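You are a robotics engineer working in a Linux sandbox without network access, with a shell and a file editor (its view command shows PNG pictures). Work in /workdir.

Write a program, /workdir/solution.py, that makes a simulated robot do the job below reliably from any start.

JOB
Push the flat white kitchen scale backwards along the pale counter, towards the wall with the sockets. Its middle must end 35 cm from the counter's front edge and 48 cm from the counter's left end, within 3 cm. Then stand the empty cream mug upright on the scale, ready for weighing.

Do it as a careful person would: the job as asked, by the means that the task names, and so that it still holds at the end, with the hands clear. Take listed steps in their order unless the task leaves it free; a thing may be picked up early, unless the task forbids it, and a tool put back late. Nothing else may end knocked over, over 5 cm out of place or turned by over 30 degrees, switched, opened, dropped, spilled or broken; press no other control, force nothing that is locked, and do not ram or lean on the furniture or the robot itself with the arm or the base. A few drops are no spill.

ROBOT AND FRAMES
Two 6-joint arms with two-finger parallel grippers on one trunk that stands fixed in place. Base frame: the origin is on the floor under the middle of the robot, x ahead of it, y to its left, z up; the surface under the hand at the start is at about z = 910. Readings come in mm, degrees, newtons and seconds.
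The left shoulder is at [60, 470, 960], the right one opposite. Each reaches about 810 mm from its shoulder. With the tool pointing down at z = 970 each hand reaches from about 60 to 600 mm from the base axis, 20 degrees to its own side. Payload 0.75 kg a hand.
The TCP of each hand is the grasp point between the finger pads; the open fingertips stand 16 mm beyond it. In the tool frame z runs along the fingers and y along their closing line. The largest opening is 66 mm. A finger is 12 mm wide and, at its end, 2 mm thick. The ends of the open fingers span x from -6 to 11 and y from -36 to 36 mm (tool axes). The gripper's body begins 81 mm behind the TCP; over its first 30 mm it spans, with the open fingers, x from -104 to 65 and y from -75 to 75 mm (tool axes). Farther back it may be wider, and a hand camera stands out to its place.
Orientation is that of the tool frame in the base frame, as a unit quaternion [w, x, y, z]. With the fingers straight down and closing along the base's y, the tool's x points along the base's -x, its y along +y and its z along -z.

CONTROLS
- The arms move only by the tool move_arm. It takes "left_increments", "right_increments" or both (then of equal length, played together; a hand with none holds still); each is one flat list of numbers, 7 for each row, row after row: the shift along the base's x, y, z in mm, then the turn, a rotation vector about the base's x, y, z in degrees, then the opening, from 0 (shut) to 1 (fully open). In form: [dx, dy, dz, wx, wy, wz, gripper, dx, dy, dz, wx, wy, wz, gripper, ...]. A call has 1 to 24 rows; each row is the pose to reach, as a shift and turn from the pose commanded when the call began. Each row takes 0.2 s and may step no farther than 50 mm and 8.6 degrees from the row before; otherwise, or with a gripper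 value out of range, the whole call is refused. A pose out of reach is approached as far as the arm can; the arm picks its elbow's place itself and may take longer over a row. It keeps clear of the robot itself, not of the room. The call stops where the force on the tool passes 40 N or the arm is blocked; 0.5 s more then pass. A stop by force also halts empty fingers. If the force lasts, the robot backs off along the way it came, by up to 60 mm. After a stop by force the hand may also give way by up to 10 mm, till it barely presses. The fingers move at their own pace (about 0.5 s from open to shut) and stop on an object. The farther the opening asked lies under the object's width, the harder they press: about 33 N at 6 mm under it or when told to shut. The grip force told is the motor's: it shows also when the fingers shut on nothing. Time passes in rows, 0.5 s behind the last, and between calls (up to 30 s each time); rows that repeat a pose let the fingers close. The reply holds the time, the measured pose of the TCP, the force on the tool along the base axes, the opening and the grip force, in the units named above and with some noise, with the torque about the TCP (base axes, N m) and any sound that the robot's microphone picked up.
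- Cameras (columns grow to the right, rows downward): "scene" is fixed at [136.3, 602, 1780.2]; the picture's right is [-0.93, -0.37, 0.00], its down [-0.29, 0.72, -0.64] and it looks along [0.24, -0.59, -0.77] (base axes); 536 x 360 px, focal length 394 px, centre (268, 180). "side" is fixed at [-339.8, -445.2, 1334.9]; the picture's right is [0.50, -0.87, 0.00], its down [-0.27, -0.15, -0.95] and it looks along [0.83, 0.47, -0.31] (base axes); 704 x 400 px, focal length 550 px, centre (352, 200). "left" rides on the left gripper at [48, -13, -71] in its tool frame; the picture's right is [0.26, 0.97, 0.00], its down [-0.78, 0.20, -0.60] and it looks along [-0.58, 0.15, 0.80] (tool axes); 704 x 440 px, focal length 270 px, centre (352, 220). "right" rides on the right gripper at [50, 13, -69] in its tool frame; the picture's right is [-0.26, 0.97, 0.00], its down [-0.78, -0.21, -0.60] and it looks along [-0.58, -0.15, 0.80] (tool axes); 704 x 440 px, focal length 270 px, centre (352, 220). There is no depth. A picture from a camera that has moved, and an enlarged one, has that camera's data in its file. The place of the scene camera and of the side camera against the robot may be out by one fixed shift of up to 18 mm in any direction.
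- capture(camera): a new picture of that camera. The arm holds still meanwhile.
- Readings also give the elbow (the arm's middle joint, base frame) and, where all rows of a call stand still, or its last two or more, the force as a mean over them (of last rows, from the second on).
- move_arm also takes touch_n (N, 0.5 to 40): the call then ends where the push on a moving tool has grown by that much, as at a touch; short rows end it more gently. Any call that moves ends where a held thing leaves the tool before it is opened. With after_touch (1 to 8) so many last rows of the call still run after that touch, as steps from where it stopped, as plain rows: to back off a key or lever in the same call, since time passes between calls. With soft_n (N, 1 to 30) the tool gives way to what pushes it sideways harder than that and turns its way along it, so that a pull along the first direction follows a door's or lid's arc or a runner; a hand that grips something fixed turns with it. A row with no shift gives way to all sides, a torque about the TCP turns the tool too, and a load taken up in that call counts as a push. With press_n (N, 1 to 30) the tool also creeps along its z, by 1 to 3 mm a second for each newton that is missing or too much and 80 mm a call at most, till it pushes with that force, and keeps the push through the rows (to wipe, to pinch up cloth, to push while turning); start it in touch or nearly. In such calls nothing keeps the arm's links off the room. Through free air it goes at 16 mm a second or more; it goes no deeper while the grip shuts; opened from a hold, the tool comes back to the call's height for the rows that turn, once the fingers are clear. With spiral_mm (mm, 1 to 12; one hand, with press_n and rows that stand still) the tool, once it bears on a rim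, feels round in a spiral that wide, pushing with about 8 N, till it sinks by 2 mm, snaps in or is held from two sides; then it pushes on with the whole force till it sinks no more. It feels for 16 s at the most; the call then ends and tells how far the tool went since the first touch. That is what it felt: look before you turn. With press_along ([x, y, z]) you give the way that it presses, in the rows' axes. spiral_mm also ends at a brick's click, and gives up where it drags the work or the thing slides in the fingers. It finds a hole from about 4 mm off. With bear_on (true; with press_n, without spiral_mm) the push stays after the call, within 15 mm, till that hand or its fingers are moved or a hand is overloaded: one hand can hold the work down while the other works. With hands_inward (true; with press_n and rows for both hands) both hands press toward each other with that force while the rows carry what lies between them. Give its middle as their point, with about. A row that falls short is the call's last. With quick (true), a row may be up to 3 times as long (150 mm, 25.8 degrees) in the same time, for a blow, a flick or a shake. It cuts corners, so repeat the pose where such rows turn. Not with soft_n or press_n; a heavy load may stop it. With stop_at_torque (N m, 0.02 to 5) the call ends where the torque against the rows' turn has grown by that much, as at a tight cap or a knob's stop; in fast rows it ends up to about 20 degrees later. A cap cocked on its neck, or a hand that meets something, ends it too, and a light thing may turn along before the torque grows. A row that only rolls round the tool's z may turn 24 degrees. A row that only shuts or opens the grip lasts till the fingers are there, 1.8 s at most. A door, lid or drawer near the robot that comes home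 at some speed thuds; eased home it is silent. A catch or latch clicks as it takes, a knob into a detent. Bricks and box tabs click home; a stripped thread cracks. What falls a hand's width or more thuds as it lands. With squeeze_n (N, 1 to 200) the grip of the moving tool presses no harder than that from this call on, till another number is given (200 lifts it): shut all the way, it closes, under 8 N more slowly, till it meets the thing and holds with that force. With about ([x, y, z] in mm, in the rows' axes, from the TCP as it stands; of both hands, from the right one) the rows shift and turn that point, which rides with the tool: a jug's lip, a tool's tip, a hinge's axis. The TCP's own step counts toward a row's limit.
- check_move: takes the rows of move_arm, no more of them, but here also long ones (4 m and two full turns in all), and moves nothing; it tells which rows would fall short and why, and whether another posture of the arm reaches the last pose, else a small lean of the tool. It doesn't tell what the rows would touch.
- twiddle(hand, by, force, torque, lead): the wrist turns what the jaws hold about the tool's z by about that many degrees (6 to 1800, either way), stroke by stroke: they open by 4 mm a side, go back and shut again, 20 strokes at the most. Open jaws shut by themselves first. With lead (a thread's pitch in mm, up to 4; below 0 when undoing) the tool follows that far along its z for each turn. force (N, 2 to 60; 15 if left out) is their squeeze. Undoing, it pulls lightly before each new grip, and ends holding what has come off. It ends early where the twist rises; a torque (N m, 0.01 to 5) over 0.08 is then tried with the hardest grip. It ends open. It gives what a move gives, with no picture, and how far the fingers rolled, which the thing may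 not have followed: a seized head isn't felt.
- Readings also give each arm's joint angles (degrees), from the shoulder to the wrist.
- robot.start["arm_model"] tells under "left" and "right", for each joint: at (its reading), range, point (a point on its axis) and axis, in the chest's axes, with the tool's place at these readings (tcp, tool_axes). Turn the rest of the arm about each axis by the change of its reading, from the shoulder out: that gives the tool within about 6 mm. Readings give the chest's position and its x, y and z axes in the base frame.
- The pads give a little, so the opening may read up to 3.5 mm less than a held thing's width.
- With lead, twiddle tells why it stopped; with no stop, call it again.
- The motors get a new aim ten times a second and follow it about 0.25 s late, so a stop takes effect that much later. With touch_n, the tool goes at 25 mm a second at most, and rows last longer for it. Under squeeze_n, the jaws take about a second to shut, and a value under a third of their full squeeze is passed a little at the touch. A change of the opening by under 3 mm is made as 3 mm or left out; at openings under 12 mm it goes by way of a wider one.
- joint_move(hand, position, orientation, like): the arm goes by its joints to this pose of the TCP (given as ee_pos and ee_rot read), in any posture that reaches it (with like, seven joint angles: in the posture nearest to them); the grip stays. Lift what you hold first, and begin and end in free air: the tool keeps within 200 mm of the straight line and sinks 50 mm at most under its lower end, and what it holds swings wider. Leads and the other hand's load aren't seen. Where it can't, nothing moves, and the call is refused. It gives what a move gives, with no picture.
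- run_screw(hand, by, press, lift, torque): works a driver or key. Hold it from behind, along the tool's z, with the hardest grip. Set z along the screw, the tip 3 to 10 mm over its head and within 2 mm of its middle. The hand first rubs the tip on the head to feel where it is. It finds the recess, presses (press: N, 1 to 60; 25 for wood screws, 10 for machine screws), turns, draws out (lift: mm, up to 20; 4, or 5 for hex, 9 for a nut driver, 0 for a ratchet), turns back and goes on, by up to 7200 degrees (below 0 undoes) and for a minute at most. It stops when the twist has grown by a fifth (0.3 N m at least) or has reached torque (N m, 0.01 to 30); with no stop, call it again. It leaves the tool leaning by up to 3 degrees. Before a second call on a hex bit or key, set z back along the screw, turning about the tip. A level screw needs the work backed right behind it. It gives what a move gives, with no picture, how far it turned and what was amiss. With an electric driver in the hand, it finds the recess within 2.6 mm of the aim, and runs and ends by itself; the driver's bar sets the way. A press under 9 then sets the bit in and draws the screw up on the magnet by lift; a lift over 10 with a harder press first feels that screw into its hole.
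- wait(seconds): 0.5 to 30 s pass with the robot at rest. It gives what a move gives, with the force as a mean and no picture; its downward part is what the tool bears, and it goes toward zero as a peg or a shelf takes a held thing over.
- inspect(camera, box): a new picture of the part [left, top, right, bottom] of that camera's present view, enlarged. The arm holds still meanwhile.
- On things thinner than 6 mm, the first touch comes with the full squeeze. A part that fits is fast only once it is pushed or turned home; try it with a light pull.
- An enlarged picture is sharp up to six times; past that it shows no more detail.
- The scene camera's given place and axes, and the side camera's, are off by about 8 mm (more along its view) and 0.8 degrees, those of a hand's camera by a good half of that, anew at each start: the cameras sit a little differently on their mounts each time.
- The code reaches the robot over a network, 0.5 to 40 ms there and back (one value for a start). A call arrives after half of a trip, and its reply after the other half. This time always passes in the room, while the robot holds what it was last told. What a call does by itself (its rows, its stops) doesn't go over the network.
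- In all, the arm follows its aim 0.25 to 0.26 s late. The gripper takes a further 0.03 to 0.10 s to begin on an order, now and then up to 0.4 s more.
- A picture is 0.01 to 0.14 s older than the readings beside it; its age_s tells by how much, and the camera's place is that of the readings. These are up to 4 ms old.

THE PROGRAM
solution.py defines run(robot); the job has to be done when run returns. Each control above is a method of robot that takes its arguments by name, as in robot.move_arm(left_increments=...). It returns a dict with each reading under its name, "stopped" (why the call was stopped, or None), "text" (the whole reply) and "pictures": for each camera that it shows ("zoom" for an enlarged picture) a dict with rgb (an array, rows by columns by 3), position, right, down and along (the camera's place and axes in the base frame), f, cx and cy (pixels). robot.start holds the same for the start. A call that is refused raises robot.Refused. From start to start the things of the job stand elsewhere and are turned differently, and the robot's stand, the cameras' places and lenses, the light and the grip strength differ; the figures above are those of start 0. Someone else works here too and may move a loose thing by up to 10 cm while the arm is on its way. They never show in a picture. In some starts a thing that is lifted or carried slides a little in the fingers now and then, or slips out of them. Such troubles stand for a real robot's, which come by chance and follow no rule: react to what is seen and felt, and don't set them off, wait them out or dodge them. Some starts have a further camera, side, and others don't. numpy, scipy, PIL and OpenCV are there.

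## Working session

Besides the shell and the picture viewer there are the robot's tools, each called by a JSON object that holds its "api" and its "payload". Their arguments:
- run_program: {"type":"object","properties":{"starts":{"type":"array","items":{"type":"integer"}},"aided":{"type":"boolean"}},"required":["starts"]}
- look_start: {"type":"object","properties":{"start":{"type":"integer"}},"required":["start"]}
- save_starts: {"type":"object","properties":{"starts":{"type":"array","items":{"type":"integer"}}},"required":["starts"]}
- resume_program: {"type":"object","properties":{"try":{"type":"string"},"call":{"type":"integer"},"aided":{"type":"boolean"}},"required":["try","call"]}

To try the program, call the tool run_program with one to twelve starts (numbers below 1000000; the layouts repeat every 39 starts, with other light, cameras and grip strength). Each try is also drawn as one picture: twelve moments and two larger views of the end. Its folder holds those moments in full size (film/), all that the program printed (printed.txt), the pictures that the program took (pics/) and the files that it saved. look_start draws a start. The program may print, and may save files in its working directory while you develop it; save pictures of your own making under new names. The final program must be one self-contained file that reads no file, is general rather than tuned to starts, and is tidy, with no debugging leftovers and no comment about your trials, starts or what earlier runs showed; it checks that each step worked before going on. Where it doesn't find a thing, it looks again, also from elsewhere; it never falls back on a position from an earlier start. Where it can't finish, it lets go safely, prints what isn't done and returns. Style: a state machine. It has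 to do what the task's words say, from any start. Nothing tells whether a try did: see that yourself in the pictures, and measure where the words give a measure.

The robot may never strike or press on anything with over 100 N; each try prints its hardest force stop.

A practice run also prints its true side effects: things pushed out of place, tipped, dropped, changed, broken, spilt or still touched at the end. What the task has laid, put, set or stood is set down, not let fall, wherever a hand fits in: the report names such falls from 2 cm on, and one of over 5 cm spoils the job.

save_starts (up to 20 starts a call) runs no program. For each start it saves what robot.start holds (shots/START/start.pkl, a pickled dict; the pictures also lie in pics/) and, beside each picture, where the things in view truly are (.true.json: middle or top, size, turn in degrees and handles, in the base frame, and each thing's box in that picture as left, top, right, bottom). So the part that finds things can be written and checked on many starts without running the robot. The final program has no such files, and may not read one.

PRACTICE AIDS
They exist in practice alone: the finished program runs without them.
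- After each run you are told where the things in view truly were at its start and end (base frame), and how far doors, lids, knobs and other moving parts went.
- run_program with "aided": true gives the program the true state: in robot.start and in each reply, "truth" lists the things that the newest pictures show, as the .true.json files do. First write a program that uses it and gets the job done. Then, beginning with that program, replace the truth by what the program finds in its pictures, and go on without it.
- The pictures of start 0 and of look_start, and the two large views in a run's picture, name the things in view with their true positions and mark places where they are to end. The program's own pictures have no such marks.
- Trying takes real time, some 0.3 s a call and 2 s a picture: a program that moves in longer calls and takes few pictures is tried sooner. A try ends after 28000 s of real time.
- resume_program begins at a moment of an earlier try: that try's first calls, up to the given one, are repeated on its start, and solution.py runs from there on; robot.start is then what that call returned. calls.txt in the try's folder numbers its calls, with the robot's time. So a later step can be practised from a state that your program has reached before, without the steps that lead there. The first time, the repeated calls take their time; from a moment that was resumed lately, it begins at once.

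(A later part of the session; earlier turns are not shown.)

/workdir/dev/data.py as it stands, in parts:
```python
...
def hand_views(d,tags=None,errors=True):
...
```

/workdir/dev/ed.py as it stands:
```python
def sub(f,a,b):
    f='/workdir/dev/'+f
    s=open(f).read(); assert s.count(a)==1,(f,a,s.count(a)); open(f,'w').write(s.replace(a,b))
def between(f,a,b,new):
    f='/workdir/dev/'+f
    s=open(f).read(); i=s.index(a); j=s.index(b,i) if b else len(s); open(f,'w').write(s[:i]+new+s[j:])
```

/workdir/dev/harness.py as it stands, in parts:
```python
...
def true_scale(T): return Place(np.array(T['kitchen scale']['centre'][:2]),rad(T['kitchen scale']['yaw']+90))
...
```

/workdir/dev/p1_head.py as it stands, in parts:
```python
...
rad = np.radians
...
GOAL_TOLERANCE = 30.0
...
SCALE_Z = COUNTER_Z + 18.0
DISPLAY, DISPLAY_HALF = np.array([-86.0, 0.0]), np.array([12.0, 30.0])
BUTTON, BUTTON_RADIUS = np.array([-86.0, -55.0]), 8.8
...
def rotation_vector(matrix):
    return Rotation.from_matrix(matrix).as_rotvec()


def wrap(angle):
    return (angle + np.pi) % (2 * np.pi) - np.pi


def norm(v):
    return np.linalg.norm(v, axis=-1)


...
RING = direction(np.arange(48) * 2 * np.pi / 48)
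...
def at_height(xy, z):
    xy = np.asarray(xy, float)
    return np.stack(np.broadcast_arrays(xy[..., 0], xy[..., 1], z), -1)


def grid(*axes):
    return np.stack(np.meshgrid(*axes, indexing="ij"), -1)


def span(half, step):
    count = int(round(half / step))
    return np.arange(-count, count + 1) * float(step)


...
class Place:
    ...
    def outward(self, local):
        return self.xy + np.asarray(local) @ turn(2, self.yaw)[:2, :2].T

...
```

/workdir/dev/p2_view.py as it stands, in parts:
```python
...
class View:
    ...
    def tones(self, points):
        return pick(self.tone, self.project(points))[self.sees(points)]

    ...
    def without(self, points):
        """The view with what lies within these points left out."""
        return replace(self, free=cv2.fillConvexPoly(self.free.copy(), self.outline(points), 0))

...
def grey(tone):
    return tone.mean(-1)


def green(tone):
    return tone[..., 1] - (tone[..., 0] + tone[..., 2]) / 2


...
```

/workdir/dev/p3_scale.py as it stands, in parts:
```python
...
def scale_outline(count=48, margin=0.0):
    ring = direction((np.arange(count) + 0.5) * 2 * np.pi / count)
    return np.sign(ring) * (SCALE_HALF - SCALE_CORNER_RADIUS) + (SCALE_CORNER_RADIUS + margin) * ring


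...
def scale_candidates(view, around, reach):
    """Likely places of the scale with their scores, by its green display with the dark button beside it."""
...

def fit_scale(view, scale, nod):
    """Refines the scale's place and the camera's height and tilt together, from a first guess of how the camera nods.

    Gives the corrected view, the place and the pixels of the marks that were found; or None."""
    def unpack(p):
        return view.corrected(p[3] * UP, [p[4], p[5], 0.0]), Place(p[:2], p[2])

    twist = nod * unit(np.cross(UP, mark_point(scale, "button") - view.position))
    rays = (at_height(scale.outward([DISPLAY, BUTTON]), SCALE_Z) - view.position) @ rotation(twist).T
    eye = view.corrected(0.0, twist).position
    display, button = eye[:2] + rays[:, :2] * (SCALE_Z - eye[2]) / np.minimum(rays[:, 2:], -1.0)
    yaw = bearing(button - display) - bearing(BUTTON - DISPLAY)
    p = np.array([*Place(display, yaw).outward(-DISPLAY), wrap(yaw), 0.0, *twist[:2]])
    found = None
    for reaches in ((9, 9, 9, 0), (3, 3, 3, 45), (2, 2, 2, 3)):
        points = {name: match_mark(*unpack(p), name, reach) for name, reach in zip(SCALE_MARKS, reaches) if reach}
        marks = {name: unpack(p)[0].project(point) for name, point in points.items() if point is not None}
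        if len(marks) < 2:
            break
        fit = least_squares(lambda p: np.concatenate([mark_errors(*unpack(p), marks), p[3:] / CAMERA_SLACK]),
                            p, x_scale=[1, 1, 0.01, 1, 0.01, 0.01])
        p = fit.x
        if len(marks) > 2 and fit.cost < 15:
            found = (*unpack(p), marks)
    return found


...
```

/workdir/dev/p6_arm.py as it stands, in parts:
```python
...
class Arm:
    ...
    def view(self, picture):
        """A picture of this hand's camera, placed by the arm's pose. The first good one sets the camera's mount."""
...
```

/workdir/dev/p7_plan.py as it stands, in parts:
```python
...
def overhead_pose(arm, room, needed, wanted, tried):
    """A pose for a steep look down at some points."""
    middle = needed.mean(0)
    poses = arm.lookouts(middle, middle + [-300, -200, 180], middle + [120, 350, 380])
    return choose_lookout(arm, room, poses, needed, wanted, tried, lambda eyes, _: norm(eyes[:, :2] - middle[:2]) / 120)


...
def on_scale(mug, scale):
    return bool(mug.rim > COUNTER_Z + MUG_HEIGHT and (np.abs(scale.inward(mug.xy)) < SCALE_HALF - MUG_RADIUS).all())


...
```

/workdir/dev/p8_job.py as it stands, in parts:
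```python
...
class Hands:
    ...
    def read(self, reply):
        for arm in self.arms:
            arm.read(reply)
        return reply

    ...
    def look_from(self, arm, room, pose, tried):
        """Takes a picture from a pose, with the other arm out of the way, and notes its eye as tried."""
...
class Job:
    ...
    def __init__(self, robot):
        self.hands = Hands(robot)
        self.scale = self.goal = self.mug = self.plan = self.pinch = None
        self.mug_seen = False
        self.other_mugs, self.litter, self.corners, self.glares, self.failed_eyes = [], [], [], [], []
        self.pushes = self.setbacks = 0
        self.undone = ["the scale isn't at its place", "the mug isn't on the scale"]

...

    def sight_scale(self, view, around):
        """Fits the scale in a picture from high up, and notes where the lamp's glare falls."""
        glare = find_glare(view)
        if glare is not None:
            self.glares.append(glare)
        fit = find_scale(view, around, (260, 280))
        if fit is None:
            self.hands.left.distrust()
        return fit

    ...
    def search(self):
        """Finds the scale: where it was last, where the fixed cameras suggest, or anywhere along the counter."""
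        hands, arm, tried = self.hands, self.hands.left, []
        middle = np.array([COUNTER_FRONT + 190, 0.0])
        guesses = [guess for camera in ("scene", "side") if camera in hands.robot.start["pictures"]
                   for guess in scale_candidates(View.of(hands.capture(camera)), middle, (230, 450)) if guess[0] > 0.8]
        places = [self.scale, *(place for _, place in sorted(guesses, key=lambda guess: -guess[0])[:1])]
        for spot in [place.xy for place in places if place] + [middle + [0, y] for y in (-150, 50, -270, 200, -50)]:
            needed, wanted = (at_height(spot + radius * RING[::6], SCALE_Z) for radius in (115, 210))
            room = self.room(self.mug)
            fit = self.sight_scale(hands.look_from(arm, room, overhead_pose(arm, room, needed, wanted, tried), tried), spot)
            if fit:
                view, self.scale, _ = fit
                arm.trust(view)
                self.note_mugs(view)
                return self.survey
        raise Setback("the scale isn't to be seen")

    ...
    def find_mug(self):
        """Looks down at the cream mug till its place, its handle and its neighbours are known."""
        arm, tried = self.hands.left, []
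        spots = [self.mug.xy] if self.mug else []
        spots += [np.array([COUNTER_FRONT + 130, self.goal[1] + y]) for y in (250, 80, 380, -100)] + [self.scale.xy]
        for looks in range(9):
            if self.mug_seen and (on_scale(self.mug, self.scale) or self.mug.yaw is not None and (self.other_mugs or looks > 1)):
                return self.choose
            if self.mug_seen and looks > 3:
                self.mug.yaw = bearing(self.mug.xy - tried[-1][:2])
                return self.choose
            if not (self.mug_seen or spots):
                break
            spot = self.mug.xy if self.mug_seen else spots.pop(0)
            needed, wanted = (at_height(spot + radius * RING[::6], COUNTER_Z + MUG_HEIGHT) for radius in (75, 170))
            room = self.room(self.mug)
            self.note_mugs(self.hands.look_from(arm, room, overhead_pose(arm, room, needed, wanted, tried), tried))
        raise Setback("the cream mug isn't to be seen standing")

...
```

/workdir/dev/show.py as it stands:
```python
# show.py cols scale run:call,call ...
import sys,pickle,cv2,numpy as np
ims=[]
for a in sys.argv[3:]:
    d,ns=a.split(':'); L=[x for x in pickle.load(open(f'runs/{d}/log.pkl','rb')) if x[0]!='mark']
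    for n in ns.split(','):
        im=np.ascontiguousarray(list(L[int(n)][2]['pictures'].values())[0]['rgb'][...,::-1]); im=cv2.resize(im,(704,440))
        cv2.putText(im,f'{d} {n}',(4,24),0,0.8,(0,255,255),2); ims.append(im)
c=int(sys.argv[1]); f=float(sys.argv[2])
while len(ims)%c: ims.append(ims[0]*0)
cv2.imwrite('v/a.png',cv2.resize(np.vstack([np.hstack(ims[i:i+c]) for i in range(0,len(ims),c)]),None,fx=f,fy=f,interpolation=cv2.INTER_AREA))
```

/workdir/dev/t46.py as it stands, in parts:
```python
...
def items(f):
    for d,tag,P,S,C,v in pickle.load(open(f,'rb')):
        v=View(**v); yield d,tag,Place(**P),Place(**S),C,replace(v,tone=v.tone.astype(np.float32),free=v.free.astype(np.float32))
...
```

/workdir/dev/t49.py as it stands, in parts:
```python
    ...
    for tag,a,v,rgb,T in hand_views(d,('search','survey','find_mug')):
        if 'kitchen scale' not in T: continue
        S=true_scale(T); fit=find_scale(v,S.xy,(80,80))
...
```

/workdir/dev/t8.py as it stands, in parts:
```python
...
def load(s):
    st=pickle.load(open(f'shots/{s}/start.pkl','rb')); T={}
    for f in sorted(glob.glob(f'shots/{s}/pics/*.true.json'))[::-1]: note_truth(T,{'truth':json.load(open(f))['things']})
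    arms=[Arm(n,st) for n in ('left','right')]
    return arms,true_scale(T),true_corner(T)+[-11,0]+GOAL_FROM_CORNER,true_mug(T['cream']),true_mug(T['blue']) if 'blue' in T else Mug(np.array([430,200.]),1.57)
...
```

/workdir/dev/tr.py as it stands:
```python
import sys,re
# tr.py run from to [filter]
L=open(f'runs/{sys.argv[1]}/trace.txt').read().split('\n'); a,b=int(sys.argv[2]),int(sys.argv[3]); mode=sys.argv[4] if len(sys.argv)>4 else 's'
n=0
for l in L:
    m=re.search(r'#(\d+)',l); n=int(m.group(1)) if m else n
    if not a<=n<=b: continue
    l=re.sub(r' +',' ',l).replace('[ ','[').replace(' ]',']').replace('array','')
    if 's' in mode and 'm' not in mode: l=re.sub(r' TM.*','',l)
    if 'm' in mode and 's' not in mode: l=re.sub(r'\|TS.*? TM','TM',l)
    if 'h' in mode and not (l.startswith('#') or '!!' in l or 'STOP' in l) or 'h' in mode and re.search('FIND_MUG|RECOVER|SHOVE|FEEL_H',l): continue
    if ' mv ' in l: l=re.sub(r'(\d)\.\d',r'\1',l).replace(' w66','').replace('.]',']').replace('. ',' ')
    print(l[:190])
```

```bash
cd /workdir && python3 dev/tr.py 016_start96 40 400 sm | cut -c1-170 | tail -75
```

```text
 #298 pic left |TS[623. -130.]-5 d[2.7 -15.5]-4.4 TM[483. -80.9] z904.0 t25 d[-17. 0.9]-12
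 #300 pic left |TS[623. -130.]-5 d[2.7 -15.5]-4.4 TM[483. -80.9] z904.0 t25 d[-17. 0.9]-12
 #302 pic left |TS[623. -130.]-5 d[7.1 23.6]-0.3 TM[483. -80.9] z904.0 t25 d[-9.5 23.3]-12
 #304 pic left |TS[623. -130.]-5 d[-34. 131.5]-91.1 TM[483. -80.9] z904.0 t25 d[-9.5 23.3]-12
#304 624s SEARCH |TS[623. -130.]-5 d[-34. 131.5]-91.1 TM[483. -80.9] z904.0 t25 d[-9.5 23.3]-12
 #305 pic scene |TS[623. -130.]-5 d[-34. 131.5]-91.1 TM[483. -80.9] z904.0 t25 d[-9.5 23.3]-12
 #306 pic side |TS[623. -130.]-5 d[-34. 131.5]-91.1 TM[483. -80.9] z904.0 t25 d[-9.5 23.3]-12
 #308 pic left |TS[623. -130.]-5 d[-34. 131.5]-91.1 TM[483. -80.9] z904.0 t25 d[-9.5 23.3]-12
 #310 pic left |TS[623. -130.]-5 d[-34. 131.5]-91.1 TM[483. -80.9] z904.0 t25 d[-9.5 23.3]-12
 trust l dP[0. 0. 0.2] dA[-5.7 0.5 -0.] tw[-5.7 0.5 -0.] tcp[0. 0. 0.2] calTrue
#310 634s SURVEY |TS[623. -130.]-5 d[7.2 -19.7]-4.2 TM[483. -80.9] z904.0 t25 d[-12.5 -1.5]-12
 #312 pic left |TS[623. -130.]-5 d[7.2 -19.7]-4.2 TM[483. -80.9] z904.0 t25 d[-12.5 -1.5]-12
 #314 pic left |TS[623. -130.]-5 d[7.2 -19.7]-4.2 TM[483. -80.9] z904.0 t25 d[-12.5 -1.5]-12
 #316 pic left |TS[623. -130.]-5 d[7.2 -19.7]-4.2 TM[483. -80.9] z904.0 t25 d[-12.5 -1.5]-12
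#316 646s SEARCH |TS[623. -130.]-5 d[7.2 -19.7]-4.2 TM[483. -80.9] z904.0 t25 d[-12.5 -1.5]-12
 #317 pic scene |TS[623. -130.]-5 d[7.2 -19.7]-4.2 TM[483. -80.9] z904.0 t25 d[-12.5 -1.5]-12
 #318 pic side |TS[623. -130.]-5 d[7.2 -19.7]-4.2 TM[483. -80.9] z904.0 t25 d[-12.5 -1.5]-12
 #321 pic left |TS[623. -130.]-5 d[7.2 -19.7]-4.2 TM[483. -80.9] z904.0 t25 d[-12.5 -1.5]-12
 trust l dP[0. 0. -7.5] dA[-6.7 1.3 -0.] tw[-6.7 1.3 -0.] tcp[0. 0. -7.5] calTrue
#321 654s SURVEY |TS[623. -130.]-5 d[-2.9 -10.5]-0.8 TM[483. -80.9] z904.0 t25 d[-12.5 -1.5]-12
 #324 pic left |TS[623. -130.]-5 d[-2.9 -10.5]-0.8 TM[483. -80.9] z904.0 t25 d[-12.5 -1.5]-12
 #327 pic left |TS[623. -130.]-5 d[-2.9 -10.5]-0.8 TM[483. -80.9] z904.0 t25 d[-12.5 -1.5]-12
 #330 pic left |TS[623. -130.]-5 d[-2.9 -10.5]-0.8 TM[483. -80.9] z904.0 t25 d[-12.5 -1.5]-12
#330 676s SEARCH |TS[623. -130.]-5 d[-2.9 -10.5]-0.8 TM[483. -80.9] z904.0 t25 d[-12.5 -1.5]-12
 #331 pic scene |TS[623. -130.]-5 d[-2.9 -10.5]-0.8 TM[483. -80.9] z904.0 t25 d[-12.5 -1.5]-12
 #332 pic side |TS[623. -130.]-5 d[-2.9 -10.5]-0.8 TM[483. -80.9] z904.0 t25 d[-12.5 -1.5]-12
 #336 pic left |TS[623. -130.]-5 d[-2.9 -10.5]-0.8 TM[483. -80.9] z904.0 t25 d[-12.5 -1.5]-12
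 trust l dP[0. -0. -3.5] dA[-6.2 2.3 -0.] tw[-6.2 2.3 -0.] tcp[0. -0. -3.5] calTrue
#336 684s SURVEY |TS[623. -130.]-5 d[1.7 -24.3]-1.6 TM[483. -80.9] z904.0 t25 d[-18.5 -6.3]-12
 #339 pic left |TS[623. -130.]-5 d[1.7 -24.3]-1.6 TM[483. -80.9] z904.0 t25 d[-18.5 -6.3]-12
 #341 pic left |TS[623. -130.]-5 d[1.7 -24.3]-1.6 TM[483. -80.9] z904.0 t25 d[-18.5 -6.3]-12
 #343 pic left |TS[623. -130.]-5 d[-2.6 -36.7]-2.3 TM[483. -80.9] z904.0 t25 d[-20. -11.6]-15
 #345 pic left |TS[623. -130.]-5 d[-2.6 -36.7]-2.3 TM[483. -80.9] z904.0 t25 d[-20. -11.6]-15
#345 706s SEARCH |TS[623. -130.]-5 d[-2.6 -36.7]-2.3 TM[483. -80.9] z904.0 t25 d[-20. -11.6]-15
 #346 pic scene |TS[623. -130.]-5 d[-2.6 -36.7]-2.3 TM[483. -80.9] z904.0 t25 d[-20. -11.6]-15
 #347 pic side |TS[623. -130.]-5 d[-2.6 -36.7]-2.3 TM[483. -80.9] z904.0 t25 d[-20. -11.6]-15
 #349 pic left |TS[623. -130.]-5 d[-2.6 -36.7]-2.3 TM[483. -80.9] z904.0 t25 d[-20. -11.6]-15
 trust l dP[0. -0. -4.2] dA[0.8 1. -0.] tw[0.8 1. -0.] tcp[0. -0. -4.2] calTrue
#349 713s SURVEY |TS[623. -130.]-5 d[5.1 15.2]-2.5 TM[483. -80.9] z904.0 t25 d[-9.5 17.5]-12
 #351 pic left |TS[623. -130.]-5 d[5.1 15.2]-2.5 TM[483. -80.9] z904.0 t25 d[-9.5 17.5]-12
 #354 pic left |TS[623. -130.]-5 d[5.1 15.2]-2.5 TM[483. -80.9] z904.0 t25 d[-9.5 17.5]-12
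 #356 pic left |TS[623. -130.]-5 d[5.1 15.2]-2.5 TM[483. -80.9] z904.0 t25 d[-9.5 17.5]-12
#356 733s SEARCH |TS[623. -130.]-5 d[5.1 15.2]-2.5 TM[483. -80.9] z904.0 t25 d[-9.5 17.5]-12
 #357 pic scene |TS[623. -130.]-5 d[5.1 15.2]-2.5 TM[483. -80.9] z904.0 t25 d[-9.5 17.5]-12
 #358 pic side |TS[623. -130.]-5 d[5.1 15.2]-2.5 TM[483. -80.9] z904.0 t25 d[-9.5 17.5]-12
 #361 pic left |TS[623. -130.]-5 d[5.1 15.2]-2.5 TM[483. -80.9] z904.0 t25 d[-9.5 17.5]-12
 #364 pic left |TS[623. -130.]-5 d[5.1 15.2]-2.5 TM[483. -80.9] z904.0 t25 d[-9.5 17.5]-12
 trust l dP[0. -0. 0.6] dA[-5.5 -0.3 0.] tw[-5.5 -0.3 0.] tcp[0. -0. 0.6] calTrue
#364 746s SURVEY |TS[623. -130.]-5 d[11.4 -19.1]-4.5 TM[483. -80.9] z904.0 t25 d[-9.5 -2.]-12
 #366 pic left |TS[623. -130.]-5 d[11.4 -19.1]-4.5 TM[483. -80.9] z904.0 t25 d[-9.5 -2.]-12
 #368 pic left |TS[623. -130.]-5 d[11.4 -19.1]-4.5 TM[483. -80.9] z904.0 t25 d[-9.5 -2.]-12
 #370 pic left |TS[623. -130.]-5 d[11.4 -19.1]-4.5 TM[483. -80.9] z904.0 t25 d[-9.5 -2.]-12
#370 758s SEARCH |TS[623. -130.]-5 d[11.4 -19.1]-4.5 TM[483. -80.9] z904.0 t25 d[-9.5 -2.]-12
 #371 pic scene |TS[623. -130.]-5 d[11.4 -19.1]-4.5 TM[483. -80.9] z904.0 t25 d[-9.5 -2.]-12
 #372 pic side |TS[623. -130.]-5 d[11.4 -19.1]-4.5 TM[483. -80.9] z904.0 t25 d[-9.5 -2.]-12
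 #374 pic left |TS[623. -130.]-5 d[11.4 -19.1]-4.5 TM[483. -80.9] z904.0 t25 d[-9.5 -2.]-12
 trust l dP[0. -0. -8.2] dA[-0.4 0.9 -0.] tw[-0.4 0.9 -0.] tcp[0. -0. -8.2] calTrue
#374 764s SURVEY |TS[623. -130.]-5 d[7.6 20.3]-0.4 TM[483. -80.9] z904.0 t25 d[-9.5 19.5]-12
 #375 mv l at[338 -73 1124] err[-0 -3 -15] F[5 -14 0] BIG sag[0 -1 1 1 -1 -1] 
 #376 pic left |TS[623. -130.]-5 d[7.6 20.3]-0.4 TM[483. -80.9] z904.0 t25 d[-9.5 19.5]-12
 #380 pic left |TS[623. -130.]-5 d[7.6 20.3]-0.4 TM[483. -80.9] z904.0 t25 d[-9.5 19.5]-12
 #382 pic left |TS[623. -130.]-5 d[11.7 -42.1]-1.0 TM[483. -80.9] z904.0 t25 d[-9.5 -23.4]-15
 #386 pic left |TS[623. -130.]-5 d[11.7 -42.1]-1.0 TM[483. -80.9] z904.0 t25 d[-9.5 -23.4]-15
#386 801s SEARCH |TS[623. -130.]-5 d[11.7 -42.1]-1.0 TM[483. -80.9] z904.0 t25 d[-9.5 -23.4]-15
 #387 pic scene |TS[623. -130.]-5 d[11.7 -42.1]-1.0 TM[483. -80.9] z904.0 t25 d[-9.5 -23.4]-15
 #388 pic side |TS[623. -130.]-5 d[11.7 -42.1]-1.0 TM[483. -80.9] z904.0 t25 d[-9.5 -23.4]-15
 #391 pic left |TS[623. -130.]-5 d[11.7 -42.1]-1.0 TM[483. -80.9] z904.0 t25 d[-9.5 -23.4]-15
 trust l dP[0. 0. 6.3] dA[-2. 1.1 0.] tw[-2. 1.1 0.] tcp[0. 0. 6.3] calTrue
#391 809s SURVEY |TS[623. -130.]-5 d[0.6 6.7]-1.8 TM[483. -80.9] z904.0 t25 d[-23. 5.3]None
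 #394 pic left |TS[623. -130.]-5 d[0.6 6.7]-1.8 TM[483. -80.9] z904.0 t25 d[-23. 5.3]None
 #396 pic left |TS[623. -130.]-5 d[0.6 6.7]-1.8 TM[483. -80.9] z904.0 t25 d[-23. 5.3]None
 #398 pic left |TS[623. -130.]-5 d[0.6 6.7]-1.8 TM[483. -80.9] z904.0 t25 d[-23. 5.3]None
#398 822s SEARCH |TS[623. -130.]-5 d[0.6 6.7]-1.8 TM[483. -80.9] z904.0 t25 d[-23. 5.3]None
 #399 pic scene |TS[623. -130.]-5 d[0.6 6.7]-1.8 TM[483. -80.9] z904.0 t25 d[-23. 5.3]None
 #400 pic side |TS[623. -130.]-5 d[0.6 6.7]-1.8 TM[483. -80.9] z904.0 t25 d[-23. 5.3]None
```

```bash
cd /workdir && python3 dev/tr.py 016_start96 400 900 s | cut -c1-140 | tail -32; python3 dev/show.py 3 0.6 016_start96:312,314,316,321,324,327
```

```text
 #423 pic side |TS[623. -130.]-5 d[122.7 -324.5]-92.6
 !! Setback('there is no place to look from')
#423 878s RECOVER |TS[623. -130.]-5 d[122.7 -324.5]-92.6
#423 878s SURVEY |TS[623. -130.]-5 d[122.7 -324.5]-92.6
 #425 pic left |TS[623. -130.]-5 d[122.7 -324.5]-92.6
 #429 pic left |TS[623. -130.]-5 d[122.7 -324.5]-92.6
 #431 pic left |TS[623. -130.]-5 d[122.7 -324.5]-92.6
#431 902s SEARCH |TS[623. -130.]-5 d[122.7 -324.5]-92.6
 #432 pic scene |TS[623. -130.]-5 d[122.7 -324.5]-92.6
 #433 pic side |TS[623. -130.]-5 d[122.7 -324.5]-92.6
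 !! Setback('there is no place to look from')
#433 902s RECOVER |TS[623. -130.]-5 d[122.7 -324.5]-92.6
#433 902s SURVEY |TS[623. -130.]-5 d[122.7 -324.5]-92.6
 #435 pic left |TS[623. -130.]-5 d[122.7 -324.5]-92.6
 #437 pic left |TS[623. -130.]-5 d[122.7 -324.5]-92.6
 #440 pic left |TS[623. -130.]-5 d[122.7 -324.5]-92.6
 #442 pic left |TS[623. -130.]-5 d[205.6 -457.1]103.5
 !! Setback('there is no place to look from')
#442 928s RECOVER |TS[623. -130.]-5 d[903.2 -1195.9]38.8
#442 928s SURVEY |TS[623. -130.]-5 d[903.2 -1195.9]38.8
 !! Setback('there is no place to look from')
#442 928s RECOVER |TS[623. -130.]-5 d[903.2 -1195.9]38.8
#442 928s SURVEY |TS[623. -130.]-5 d[903.2 -1195.9]38.8
 !! Setback('there is no place to look from')
#442 928s RECOVER |TS[623. -130.]-5 d[903.2 -1195.9]38.8
#442 928s SURVEY |TS[623. -130.]-5 d[903.2 -1195.9]38.8
 !! Setback('there is no place to look from')
#442 928s RECOVER |TS[623. -130.]-5 d[903.2 -1195.9]38.8
#442 928s SURVEY |TS[623. -130.]-5 d[903.2 -1195.9]38.8
 !! Setback('there is no place to look from')
#444 940s END |TS[623. -130.]-5 d[903.2 -1195.9]38.8
```

View /workdir/v/a.png

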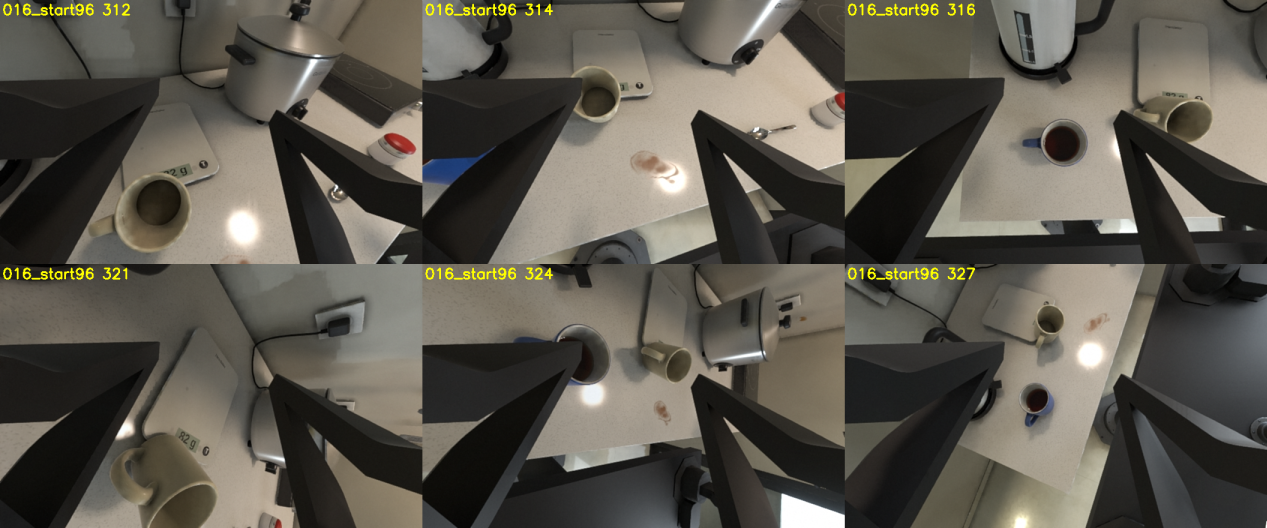

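```bash
cd /workdir && cat dev/data.py dev/show.py; nproc; ls runs | sed 's/_start.*//' | uniq -c | tr '\n' ' '; sed -n 1,40p dev/t53.py
```

```text
import pickle,glob,json,sys,time
sys.path.insert(0,'dev')
exec(''.join(open(f).read() for f in sorted(glob.glob('dev/p[1-7]_*.py'))+['dev/harness.py']))
def hand_views(d,tags=None,errors=True):
    L=pickle.load(open(d+'/log.pkl','rb')); s=L[0][2]
    arms={n:Arm(n,s) for n in('left','right')}
    truth={}; tag=None; n=-1
    for name,k,r in L:
        if name=='mark':
            tag=k['tag']
            for x,e in k.get('errors',{}).items():
                if errors and isinstance(e,tuple): arms[x].shift,arms[x].twist=e
        else: n+=1
        if 'left_ee_pos' in r:
            for a in arms.values(): a.read(r)
        note_truth(truth,r)
        if name=='capture' and k['camera'] in arms:
            a=arms[k['camera']]; p=r['pictures'][a.name]; v=a.view(p); a.n=n
            if tags is not None and tag not in tags: continue
            yield tag,a,v,np.ascontiguousarray(p['rgb']).copy(),dict(truth)
def draw(im,v,P,c,closed=False):
    u=v.project(P); cv2.polylines(im,[np.clip(u*16,-1e6,1e6).astype(np.int32)],closed,c,1,cv2.LINE_AA,4)
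def label(im,t): cv2.putText(im,t,(4,22),0,0.7,(255,255,0),2); return im
def sheet(ims,cols,f=1.0,out='v/a.png'):
    ims=list(ims)
    while len(ims)%cols: ims.append(ims[0]*0)
    im=np.vstack([np.hstack(ims[i:i+cols]) for i in range(0,len(ims),cols)])[...,::-1]
    cv2.imwrite(out,cv2.resize(im,None,fx=f,fy=f,interpolation=cv2.INTER_AREA))
# show.py cols scale run:call,call ...
import sys,pickle,cv2,numpy as np
ims=[]
for a in sys.argv[3:]:
    d,ns=a.split(':'); L=[x for x in pickle.load(open(f'runs/{d}/log.pkl','rb')) if x[0]!='mark']
    for n in ns.split(','):
        im=np.ascontiguousarray(list(L[int(n)][2]['pictures'].values())[0]['rgb'][...,::-1]); im=cv2.resize(im,(704,440))
        cv2.putText(im,f'{d} {n}',(4,24),0,0.8,(0,255,255),2); ims.append(im)
c=int(sys.argv[1]); f=float(sys.argv[2])
while len(ims)%c: ims.append(ims[0]*0)
cv2.imwrite('v/a.png',cv2.resize(np.vstack([np.hstack(ims[i:i+c]) for i in range(0,len(ims),c)]),None,fx=f,fy=f,interpolation=cv2.INTER_AREA))
2
      1 002       1 003       1 004       3 005       2 006       1 007       8 008       3 009       6 010       6 011      12 012      12 013      12 014       6 015       6 016 exec(open('dev/data.py').read())
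from collections import Counter
cnt=Counter()
for d in sorted(sum([glob.glob(f'runs/{r}_*') for r in sys.argv[1:]],[])):
    for tag,a,v,rgb,T in hand_views(d,('pick_up',)):
        M=true_mug(T['cream']); c=rim_candidates(v,M.xy,(30,30),M.rim)
        if not c: cnt['nocand']+=1; continue
        k=mug_kind(v,replace(M,xy=c[0][1])); cnt[str(k),bool(c[0][0]>0.4)]+=1
        if k!='cream': print(d[5:],a.n,k,round(c[0][0],2),end='; ')
print(cnt)
```

```bash
cd /workdir && cat > dev/t54.py <<'E'
exec(open('dev/data.py').read())
def feats(view,sc):
    def T(local): return view.tones(at_height(sc.outward(local),SCALE_Z))
    ins=T(DISPLAY+grid(span(9,1.5),span(26,2)).reshape(-1,2))
    ring=T(np.concatenate([grid([-68.,-62,-56],span(60,4)).reshape(-1,2),grid([-104.],span(40,4)).reshape(-1,2),grid(-86+span(12,3),[38.,44,50]).reshape(-1,2)]))
    but=T(BUTTON+6.5*RING)
    top=T(grid(np.arange(-60,75,8.),span(64,8)).reshape(-1,2))
    if min(len(ins),len(ring),len(but),len(top))<5: return [np.nan]*4
    return [np.median(green(ins))-np.median(green(ring)), np.median(grey(ring))-np.median(grey(but)), np.median(grey(ring))-np.percentile(grey(ins),70), np.median(np.abs(grey(top)-np.median(grey(top))))]
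out=[]
for d in sorted(sum([glob.glob(f'runs/{r}_*') for r in sys.argv[2:]],[])):
    for k,(tag,a,v,rgb,T) in enumerate(hand_views(d,('survey','search','push'))):
        if 'kitchen scale' not in T: continue
        if d.startswith('runs/016') and k%2: continue
        S=true_scale(T)
        for masked in (0,1):
            w=v.without(at_height(S.outward(scale_outline(margin=3)),SCALE_Z)) if masked else v
            for sc,place in scale_candidates(w,S.xy,(260,280))[:3]:
                if sc<=0.4: continue
                for nod in rad([0,4,-4,8,-8]):
                    f=fit_scale(w,place,nod)
                    if f:
                        tw=np.degrees(norm(rotation_vector(f[0].axes@v.axes.T)))
                        out.append((d[5:],a.n,tag,masked,sc,len(f[2]),'logo' in f[2],norm(f[1].xy-S.xy),np.degrees(wrap(f[1].yaw-S.yaw)),tw,norm(f[1].xy-place.xy),*feats(*f[:2])))
                        if len(f[2])==4: break
pickle.dump(out,open(sys.argv[1],'wb'))
E
export OMP_NUM_THREADS=1; (timeout 560 python3 dev/t54.py /tmp/a.pkl 016 015 &  timeout 560 python3 dev/t54.py /tmp/b.pkl 014 013; wait) ; ls -la /tmp/a.pkl /tmp/b.pkl
```

```text
-rw-r--r-- 1 agent agent 54627 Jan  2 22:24 /tmp/a.pklls: cannot access '/tmp/b.pkl': No such file or directory
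```

```bash
cd /workdir && export OMP_NUM_THREADS=1; (timeout 570 python3 dev/t54.py /tmp/b.pkl 014 &  timeout 570 python3 dev/t54.py /tmp/c.pkl 013; wait) ; cat > dev/t55.py <<'E'
import pickle,numpy as np,glob
np.set_printoptions(precision=3,suppress=True,linewidth=200)
O=sum([pickle.load(open(f,'rb')) for f in glob.glob('/tmp/[abc].pkl')],[])
good=[o for o in O if o[7]<60 and abs(o[8])<12]; bad=[o for o in O if not(o[7]<60 and abs(o[8])<12)]
print(len(good),len(bad))
for n in (3,4):
    G=np.array([o[4:] for o in good if o[5]==n],float)
    print(n,len(G),'score n logo err dyaw tw move green but disp plain')
    for q in (0,1,5,50,95,99,100): print(q,np.nanpercentile(G,q,axis=0))
for o in bad[:40]: print(o[:4],np.array(o[4:],float))
E
python3 dev/t55.py
```

```text
763 100
3 366 score n logo err dyaw tw move green but disp plain
0 [ 0.492  3.     0.     0.389 -9.933  0.11   0.412  0.019  0.088 -0.012  0.005]
1 [ 0.527  3.     0.     0.534 -5.83   0.118  0.79   0.02   0.301  0.011  0.006]
5 [ 0.561  3.     0.     1.211 -3.276  0.329  2.144  0.033  0.575  0.048  0.009]
50 [ 0.812  3.     1.    12.778 -0.218  2.212 12.05   0.068  0.934  0.252  0.052]
95 [ 0.916  3.     1.    29.821  3.957  5.932 35.618  0.078  1.314  0.435  0.254]
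99 [ 0.922  3.     1.    48.358 10.096  9.514 58.718  0.081  1.337  0.495  0.308]
100 [ 0.922  3.     1.    59.512 11.817 13.338 89.393  0.081  1.484  0.552  0.313]
4 397 score n logo err dyaw tw move green but disp plain
0 [ 0.55   4.     1.     0.613 -5.002  0.05   0.343  0.021  0.435  0.038  0.005]
1 [ 0.776  4.     1.     0.766 -4.399  0.124  0.631  0.033  0.493  0.089  0.006]
5 [ 0.8    4.     1.     2.139 -2.431  0.195  1.561  0.048  0.558  0.149  0.008]
50 [0.898 4.    1.    8.956 0.04  1.465 8.834 0.068 0.883 0.227 0.022]
95 [ 0.94   4.     1.    22.846  2.564  4.232 39.21   0.078  1.285  0.271  0.214]
99 [ 0.949  4.     1.    31.456  4.061  4.842 50.391  0.082  1.388  0.305  0.296]
100 [ 0.958  4.     1.    39.669  5.569  6.967 91.962  0.084  1.521  0.493  0.359]
('013_start40', 43, 'survey', 0) [   0.581    3.       1.      99.669 -102.887    8.986   38.019    0.015    0.688    0.505    0.02 ]
('013_start40', 43, 'survey', 0) [   0.581    3.       1.      99.837 -102.927    9.047   38.189    0.015    0.687    0.506    0.02 ]
('013_start40', 49, 'push', 0) [  0.62    3.      1.    534.907  44.192   3.784 256.602   0.036   0.297   0.581   0.171]
('013_start40', 49, 'push', 1) [  0.62    3.      1.    534.907  44.192   3.784 256.602   0.036   0.297   0.581   0.171]
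('013_start42', 32, 'push', 0) [  0.799   3.      1.     39.998 -14.894   8.52   29.454   0.063   0.022   0.443   0.014]
('013_start42', 57, 'survey', 0) [  0.516   3.      1.     31.057 -94.12    0.885  10.622   0.005   0.746   0.693   0.02 ]
('013_start42', 57, 'survey', 0) [  0.516   3.      1.     31.16  -93.991   0.834  10.734   0.005   0.749   0.695   0.021]
('013_start42', 57, 'survey', 0) [  0.516   3.      1.     31.137 -94.      0.821  10.725   0.004   0.75    0.693   0.021]
('013_start43', 40, 'survey', 0) [  0.534   3.      1.     38.486 -86.698   7.21   43.344   0.008   0.93    0.708   0.012]
('013_start45', 7, 'survey', 0) [  0.509   3.      1.     75.802 -96.395   2.532  16.482   0.009   0.707   0.32    0.021]
('013_start45', 7, 'survey', 0) [  0.509   3.      1.     75.718 -96.387   2.529  16.416   0.009   0.707   0.32    0.021]
('013_start45', 7, 'survey', 0) [  0.509   3.      1.    142.548 -98.92   10.248  81.061   0.007   0.73    0.353   0.021]
('013_start45', 9, 'survey', 0) [  0.496   3.      0.     83.11  -94.986   1.555  19.527   0.008   0.743   0.532   0.02 ]
('013_start45', 9, 'survey', 0) [  0.496   3.      0.     80.342 -94.773   1.385  16.394   0.008   0.745   0.527   0.021]
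('013_start45', 9, 'survey', 0) [  0.496   3.      0.     82.664 -94.884   1.532  19.044   0.008   0.745   0.53    0.021]
('013_start45', 9, 'survey', 0) [  0.496   3.      0.     83.344 -94.941   1.57   19.752   0.008   0.744   0.529   0.02 ]
('013_start45', 9, 'survey', 0) [  0.496   3.      0.     82.122 -94.866   1.505  18.497   0.008   0.744   0.526   0.021]
('013_start53', 27, 'survey', 0) [  0.612   3.      0.    137.81  -99.516   5.541  57.911   0.015   1.004   0.617   0.017]
('013_start53', 27, 'survey', 0) [  0.568   3.      0.    155.217  90.265   2.986  18.554   0.006   1.059   0.607   0.435]
('013_start53', 27, 'survey', 0) [  0.568   3.      0.    153.308  90.343   2.874  18.728   0.007   1.049   0.602   0.431]
('013_start53', 29, 'survey', 0) [  0.601   3.      1.    135.648 -93.345   8.553 102.722   0.021   1.114   1.015   0.009]
('013_start53', 73, 'push', 0) [  0.472   3.      1.    138.477 179.873   2.12   15.693   0.021   0.151   0.192   0.03 ]
('013_start57', 89, 'push', 0) [ 0.793  3.     0.    22.52  15.483 12.289 21.371  0.079  1.22   0.261  0.187]
('015_start78', 11, 'survey', 0) [  0.528   3.      0.     65.096 -88.666   4.457  51.079   0.01    0.929   0.628   0.04 ]
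('015_start78', 11, 'survey', 0) [  0.528   3.      0.     64.974 -88.674   4.449  50.924   0.01    0.929   0.628   0.04 ]
('015_start78', 11, 'survey', 0) [  0.528   3.      0.     64.623 -88.639   4.491  51.135   0.01    0.928   0.628   0.039]
('015_start80', 68, 'survey', 0) [  0.596   3.      1.     91.176 -97.605   5.522  28.73    0.01    0.651   0.581   0.017]
('015_start90', 103, 'survey', 0) [  0.547   3.      0.    173.345  92.171   2.708  20.34    0.015   1.055   0.969   0.324]
('015_start90', 103, 'survey', 0) [  0.547   3.      0.    173.391  92.171   2.705  20.301   0.015   1.055   0.969   0.324]
('015_start90', 103, 'survey', 0) [  0.547   3.      0.    173.471  92.17    2.701  20.235   0.015   1.055   0.969   0.324]
('015_start90', 103, 'survey', 0) [  0.547   3.      0.    173.415  92.166   2.699  20.242   0.015   1.055   0.969   0.324]
('015_start90', 103, 'survey', 0) [  0.547   3.      0.    173.47   92.182   2.713  20.336   0.015   1.055   0.969   0.323]
('015_start90', 130, 'survey', 0) [  0.569   3.      1.     70.968 -93.34    1.171  10.361   0.01    1.06    0.682   0.012]
('015_start90', 130, 'survey', 0) [  0.569   3.      1.     70.607 -93.37    1.186  10.561   0.01    1.066   0.676   0.012]
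('015_start90', 130, 'survey', 0) [  0.569   3.      1.     71.302 -93.367   1.107  10.082   0.01    1.066   0.672   0.012]
('015_start90', 130, 'survey', 0) [  0.569   3.      1.     71.226 -93.341   1.143  10.19    0.01    1.06    0.686   0.012]
('015_start90', 212, 'survey', 0) [   0.564    3.       1.     120.65  -104.468    9.136   43.086    0.012    0.644    0.586    0.013]
('015_start90', 239, 'survey', 0) [  0.569   3.      0.     83.267 -94.096   3.593  38.235   0.016   1.178   0.862   0.012]
('015_start90', 239, 'survey', 0) [   0.569    3.       1.     106.451 -103.64     7.082   24.078    0.014    0.901    0.642    0.011]
('015_start90', 266, 'survey', 0) [  0.575   4.      1.     88.148 -96.515   2.314   8.166   0.015   1.187   0.72    0.011]
```

```bash
cd /workdir && cat > dev/t55.py <<'E'
import pickle,numpy as np,glob
np.set_printoptions(precision=3,suppress=True,linewidth=200)
O=sum([pickle.load(open(f,'rb')) for f in glob.glob('/tmp/[abc].pkl')],[])
ok=lambda o:o[7]<60 and abs(o[8])<17
seen=set()
print('score n logo err dyaw tw move green but disp plain')
for name,sel in (('BAD',lambda o:not ok(o) and not o[11]<0.018),('GOOD',lambda o:ok(o) and (o[11]<0.035 or o[12]<0.4 or o[9]>10))):
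    print(name)
    for o in O:
        k=(name,o[0],o[1])
        if sel(o) and k not in seen:
            seen.add(k); print(o[0][2:],o[1],o[2][:4],o[3],' '.join(f'{x:.3g}' for x in o[4:]))
E
python3 dev/t55.py
```

```text
score n logo err dyaw tw move green but disp plain
BAD
3_start40 49 push 0 0.62 3 1 535 44.2 3.78 257 0.0358 0.297 0.581 0.171
3_start53 29 surv 0 0.601 3 1 136 -93.3 8.55 103 0.0207 1.11 1.01 0.00866
3_start53 73 push 0 0.472 3 1 138 180 2.12 15.7 0.0207 0.151 0.192 0.03
6_start81 233 surv 1 0.469 3 0 133 -94.3 7.65 114 nan nan nan nan
6_start93 11 surv 0 0.753 3 0 106 3.13 1.47 28.9 0.0718 0.588 0.231 0.00649
6_start93 105 surv 0 0.818 3 1 112 6.51 11.5 102 0.0711 0.21 0.198 0.203
6_start96 157 surv 0 0.561 3 1 63 3.11 7.58 52.1 0.039 0.405 0.269 0.136
4_start48 134 surv 0 0.486 3 0 104 70.1 2.03 35.4 0.0358 0.686 0.242 0.079
4_start50 48 push 0 0.836 3 0 27.4 19.3 10.5 21.2 0.0719 0.972 0.259 0.0233
4_start50 111 surv 0 0.557 3 0 305 -3.6 3.27 60.9 0.0191 0.547 0.373 0.0738
4_start51 7 surv 0 0.618 3 0 102 -89.1 11 89.3 0.0211 0.948 0.42 0.0125
GOOD
3_start40 9 surv 0 0.869 4 1 13.9 -3.3 2.87 17.5 0.0323 0.62 0.104 0.0107
3_start42 32 push 0 0.799 3 1 40 -14.9 8.52 29.5 0.0626 0.0224 0.443 0.0143
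3_start46 54 push 0 0.773 3 0 7.47 8.07 10.5 1.11 0.0708 0.905 0.248 0.0739
3_start50 5 sear 0 0.847 3 1 20.7 1.09 4.06 27.1 0.0332 0.658 0.0643 0.0137
3_start50 7 surv 0 0.794 3 1 25.5 2.41 3.53 32.2 0.0304 0.681 0.0471 0.022
3_start57 89 push 0 0.793 3 0 22.5 15.5 12.3 21.4 0.0786 1.22 0.261 0.187
5_start78 23 surv 0 0.872 3 1 8.3 0.99 1.1 8.37 0.0331 0.673 0.059 0.0194
5_start85 5 sear 0 0.768 3 1 9.38 1.79 4.63 24.9 0.0264 0.89 0.0391 0.0139
6_start81 139 surv 0 0.695 3 1 9.6 0.67 4.71 20.1 0.0195 0.902 -0.0121 0.209
6_start87 5 sear 0 0.8 3 1 23 -0.963 3.1 23.1 0.0329 0.929 0.0259 0.0084
6_start96 157 surv 0 0.561 3 1 59.5 2.49 7.08 48.6 0.0397 0.397 0.271 0.137
6_start96 199 surv 0 0.765 3 1 40.2 -0.74 5.94 44.2 0.0519 0.301 0.181 0.129
6_start96 391 sear 0 0.662 3 1 6.74 -1.77 2.27 8.86 0.0342 0.669 0.119 0.117
6_start96 408 surv 0 0.527 3 1 19.1 -4.9 8.01 76.9 0.0416 0.235 0.174 0.117
4_start48 5 sear 0 0.711 3 1 16.4 -0.217 4.16 21 0.0211 0.892 0.0372 0.00594
4_start48 7 surv 0 0.823 4 1 15.9 -0.33 3.23 31.7 0.0212 0.847 0.157 0.00658
4_start50 5 sear 0 0.843 3 1 21.5 0.556 3.96 26.6 0.034 0.672 0.068 0.0133
4_start51 14 push 0 0.823 3 0 13.8 10.5 13.3 23.7 0.0732 1.25 0.27 0.00894
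```

```bash
cd /workdir && cat > dev/t56.py <<'E'
import pickle,numpy as np,glob
from collections import defaultdict,Counter
O=sum([pickle.load(open(f,'rb')) for f in glob.glob('/tmp/[abc].pkl')],[])
P=defaultdict(list)
for o in O: P[o[0],o[1],o[3]].append(o)
def ev(name,gate):
    c=Counter(); bad=[]
    for k,L in P.items():
        fits=[]
        for o in L:
            if gate(o):
                fits.append(o)
                if o[5]==4: break
        if not fits: c['none',k[2]]+=1; continue
        o=max(fits,key=lambda o:o[5]+0.5*o[6])
        r='good' if o[7]<42 and abs(o[8])<7 else 'poor' if o[7]<70 and abs(o[8])<20 else 'false'
        c[r,k[2]]+=1
        if r!='good': bad.append(f'{o[0][2:]}:{o[1]}{o[2][:2]}{"L" if o[6] else ""} {o[7]:.0f}/{o[8]:.0f}')
    print(name,sorted(c.items())); print('    ',bad[:30] if len(bad)<24 else len(bad))
ev('now',lambda o:True)
ev('sc.65',lambda o:o[4]>0.65)
ev('sc.65 tw9',lambda o:o[4]>0.65 and o[9]<8)
ev('sc.65 tw9 but',lambda o:o[4]>0.65 and o[9]<8 and o[12]>0.35)
ev('green tw9 but',lambda o:o[11]>0.012+0.05*o[13] and o[9]<8 and o[12]>0.35)
E
python3 dev/t56.py
```

```text
now [(('false', 0), 6), (('false', 1), 10), (('good', 0), 461), (('poor', 0), 3)]
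     ['3_start40:49puL 535/44', '3_start40:49puL 535/44', '5_start97:90pu 22/9', '6_start81:133se 268/21', '6_start81:233su 133/-94', '6_start93:11su 106/3', '6_start93:11su 148/2', '6_start96:108su 26/-91', '6_start96:157suL 60/2', '6_start96:232suL 105/-91', '6_start96:302suL 136/-91', '6_start96:442suL 44/1', '6_start96:442su 396/-117', '4_start41:54su 81/-84', '4_start50:111su 305/-4', '4_start51:7su 102/-89', '4_start51:14puL 551/-59', '4_start52:142puL 271/-104', '4_start58:11su 142/156']
sc.65 [(('false', 0), 1), (('false', 1), 1), (('good', 0), 449), (('none', 0), 19), (('none', 1), 9), (('poor', 0), 1)]
     ['5_start97:90pu 22/9', '6_start93:11su 106/3', '6_start93:11su 148/2']
sc.65 tw9 [(('false', 0), 1), (('false', 1), 1), (('good', 0), 448), (('none', 0), 20), (('none', 1), 9), (('poor', 0), 1)]
     ['5_start97:90pu 22/9', '6_start93:11su 106/3', '6_start93:11su 148/2']
sc.65 tw9 but [(('false', 0), 1), (('false', 1), 1), (('good', 0), 448), (('none', 0), 20), (('none', 1), 9), (('poor', 0), 1)]
     ['5_start97:90pu 22/9', '6_start93:11su 106/3', '6_start93:11su 148/2']
green tw9 but [(('false', 0), 1), (('false', 1), 1), (('good', 0), 459), (('none', 0), 7), (('none', 1), 9), (('poor', 0), 3)]
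     ['5_start97:90pu 22/9', '6_start93:11su 106/3', '6_start93:11su 148/2', '6_start96:157suL 60/2', '6_start96:442suL 44/1']
```

```bash
cd /workdir && mkdir -p dev/bak016 && cp dev/p?_*.py dev/bak016/ && cat > /tmp/e8.py <<'E'
import sys; sys.path.insert(0,'dev')
from ed import *
sub('p3_scale.py','''def fit_scale(view, scale, nod):''','''def looks_like_scale(view, scale):
    """Whether the display's place is green for its shade, as no shadow is, and the button's place dark."""
    beside = np.concatenate([grid([-104.0, -68.0, -62.0, -56.0], span(40, 4)), grid(DISPLAY[0] + span(12, 3), [38.0, 44.0, 50.0])], None)
    display, beside, button = (view.tones(at_height(scale.outward(local.reshape(-1, 2)), SCALE_Z))
                               for local in (DISPLAY + grid(span(9, 1.5), span(26, 2)), beside, BUTTON + 6.5 * RING))
    if min(len(display), len(beside)) < 5:
        return False
    white = np.median(grey(beside))
    return (np.median(green(display)) - np.median(green(beside)) > 0.012 + 0.05 * max(white - np.percentile(grey(display), 70), 0)
            and (len(button) < 5 or white - np.median(grey(button)) > 0.3))


def fit_scale(view, scale, nod):''')
sub('p3_scale.py','''        if len(marks) > 2 and fit.cost < 15:''','''        if len(marks) > 2 and fit.cost < 15 and norm(p[4:]) < rad(9) and looks_like_scale(*unpack(p)):''')
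sub('p8_job.py','''        self.mug_seen = False
        self.other''','''        self.mug_seen = self.fumbled = False
        self.other''')
sub('p8_job.py','''            fit = self.sight_scale(hands.look_from(arm, room, overhead_pose(arm, room, needed, wanted, tried), tried), spot)
''','''            pose = overhead_pose(arm, room, needed, wanted, tried)
            fit = pose and self.sight_scale(hands.look_from(arm, room, pose, tried), spot)
''')
sub('p8_job.py','''    def sight_scale(self, view, around):''','''    def miss(self):
        return norm(self.goal - self.scale.xy)

    def loaded(self):
        """Whether the mug stands well on the scale; one that slipped onto it is set down afresh."""
        return on_scale(self.mug, self.scale) and not self.fumbled

    def sight_scale(self, view, around):''')
between('p8_job.py','''            if self.mug_seen and (on_scale(self.mug''','''            if self.mug_seen and looks > 3:''','''            if self.mug_seen and (self.loaded() and self.miss() <= GOAL_TOLERANCE
                                  or self.mug.yaw is not None and (self.other_mugs or looks > 1)):
                return self.choose
''')
E
cat dev/ed.py
```

```text
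def sub(f,a,b):
    f='/workdir/dev/'+f
    s=open(f).read(); assert s.count(a)==1,(f,a,s.count(a)); open(f,'w').write(s.replace(a,b))
def between(f,a,b,new):
    f='/workdir/dev/'+f
    s=open(f).read(); i=s.index(a); j=s.index(b,i) if b else len(s); open(f,'w').write(s[:i]+new+s[j:])
```

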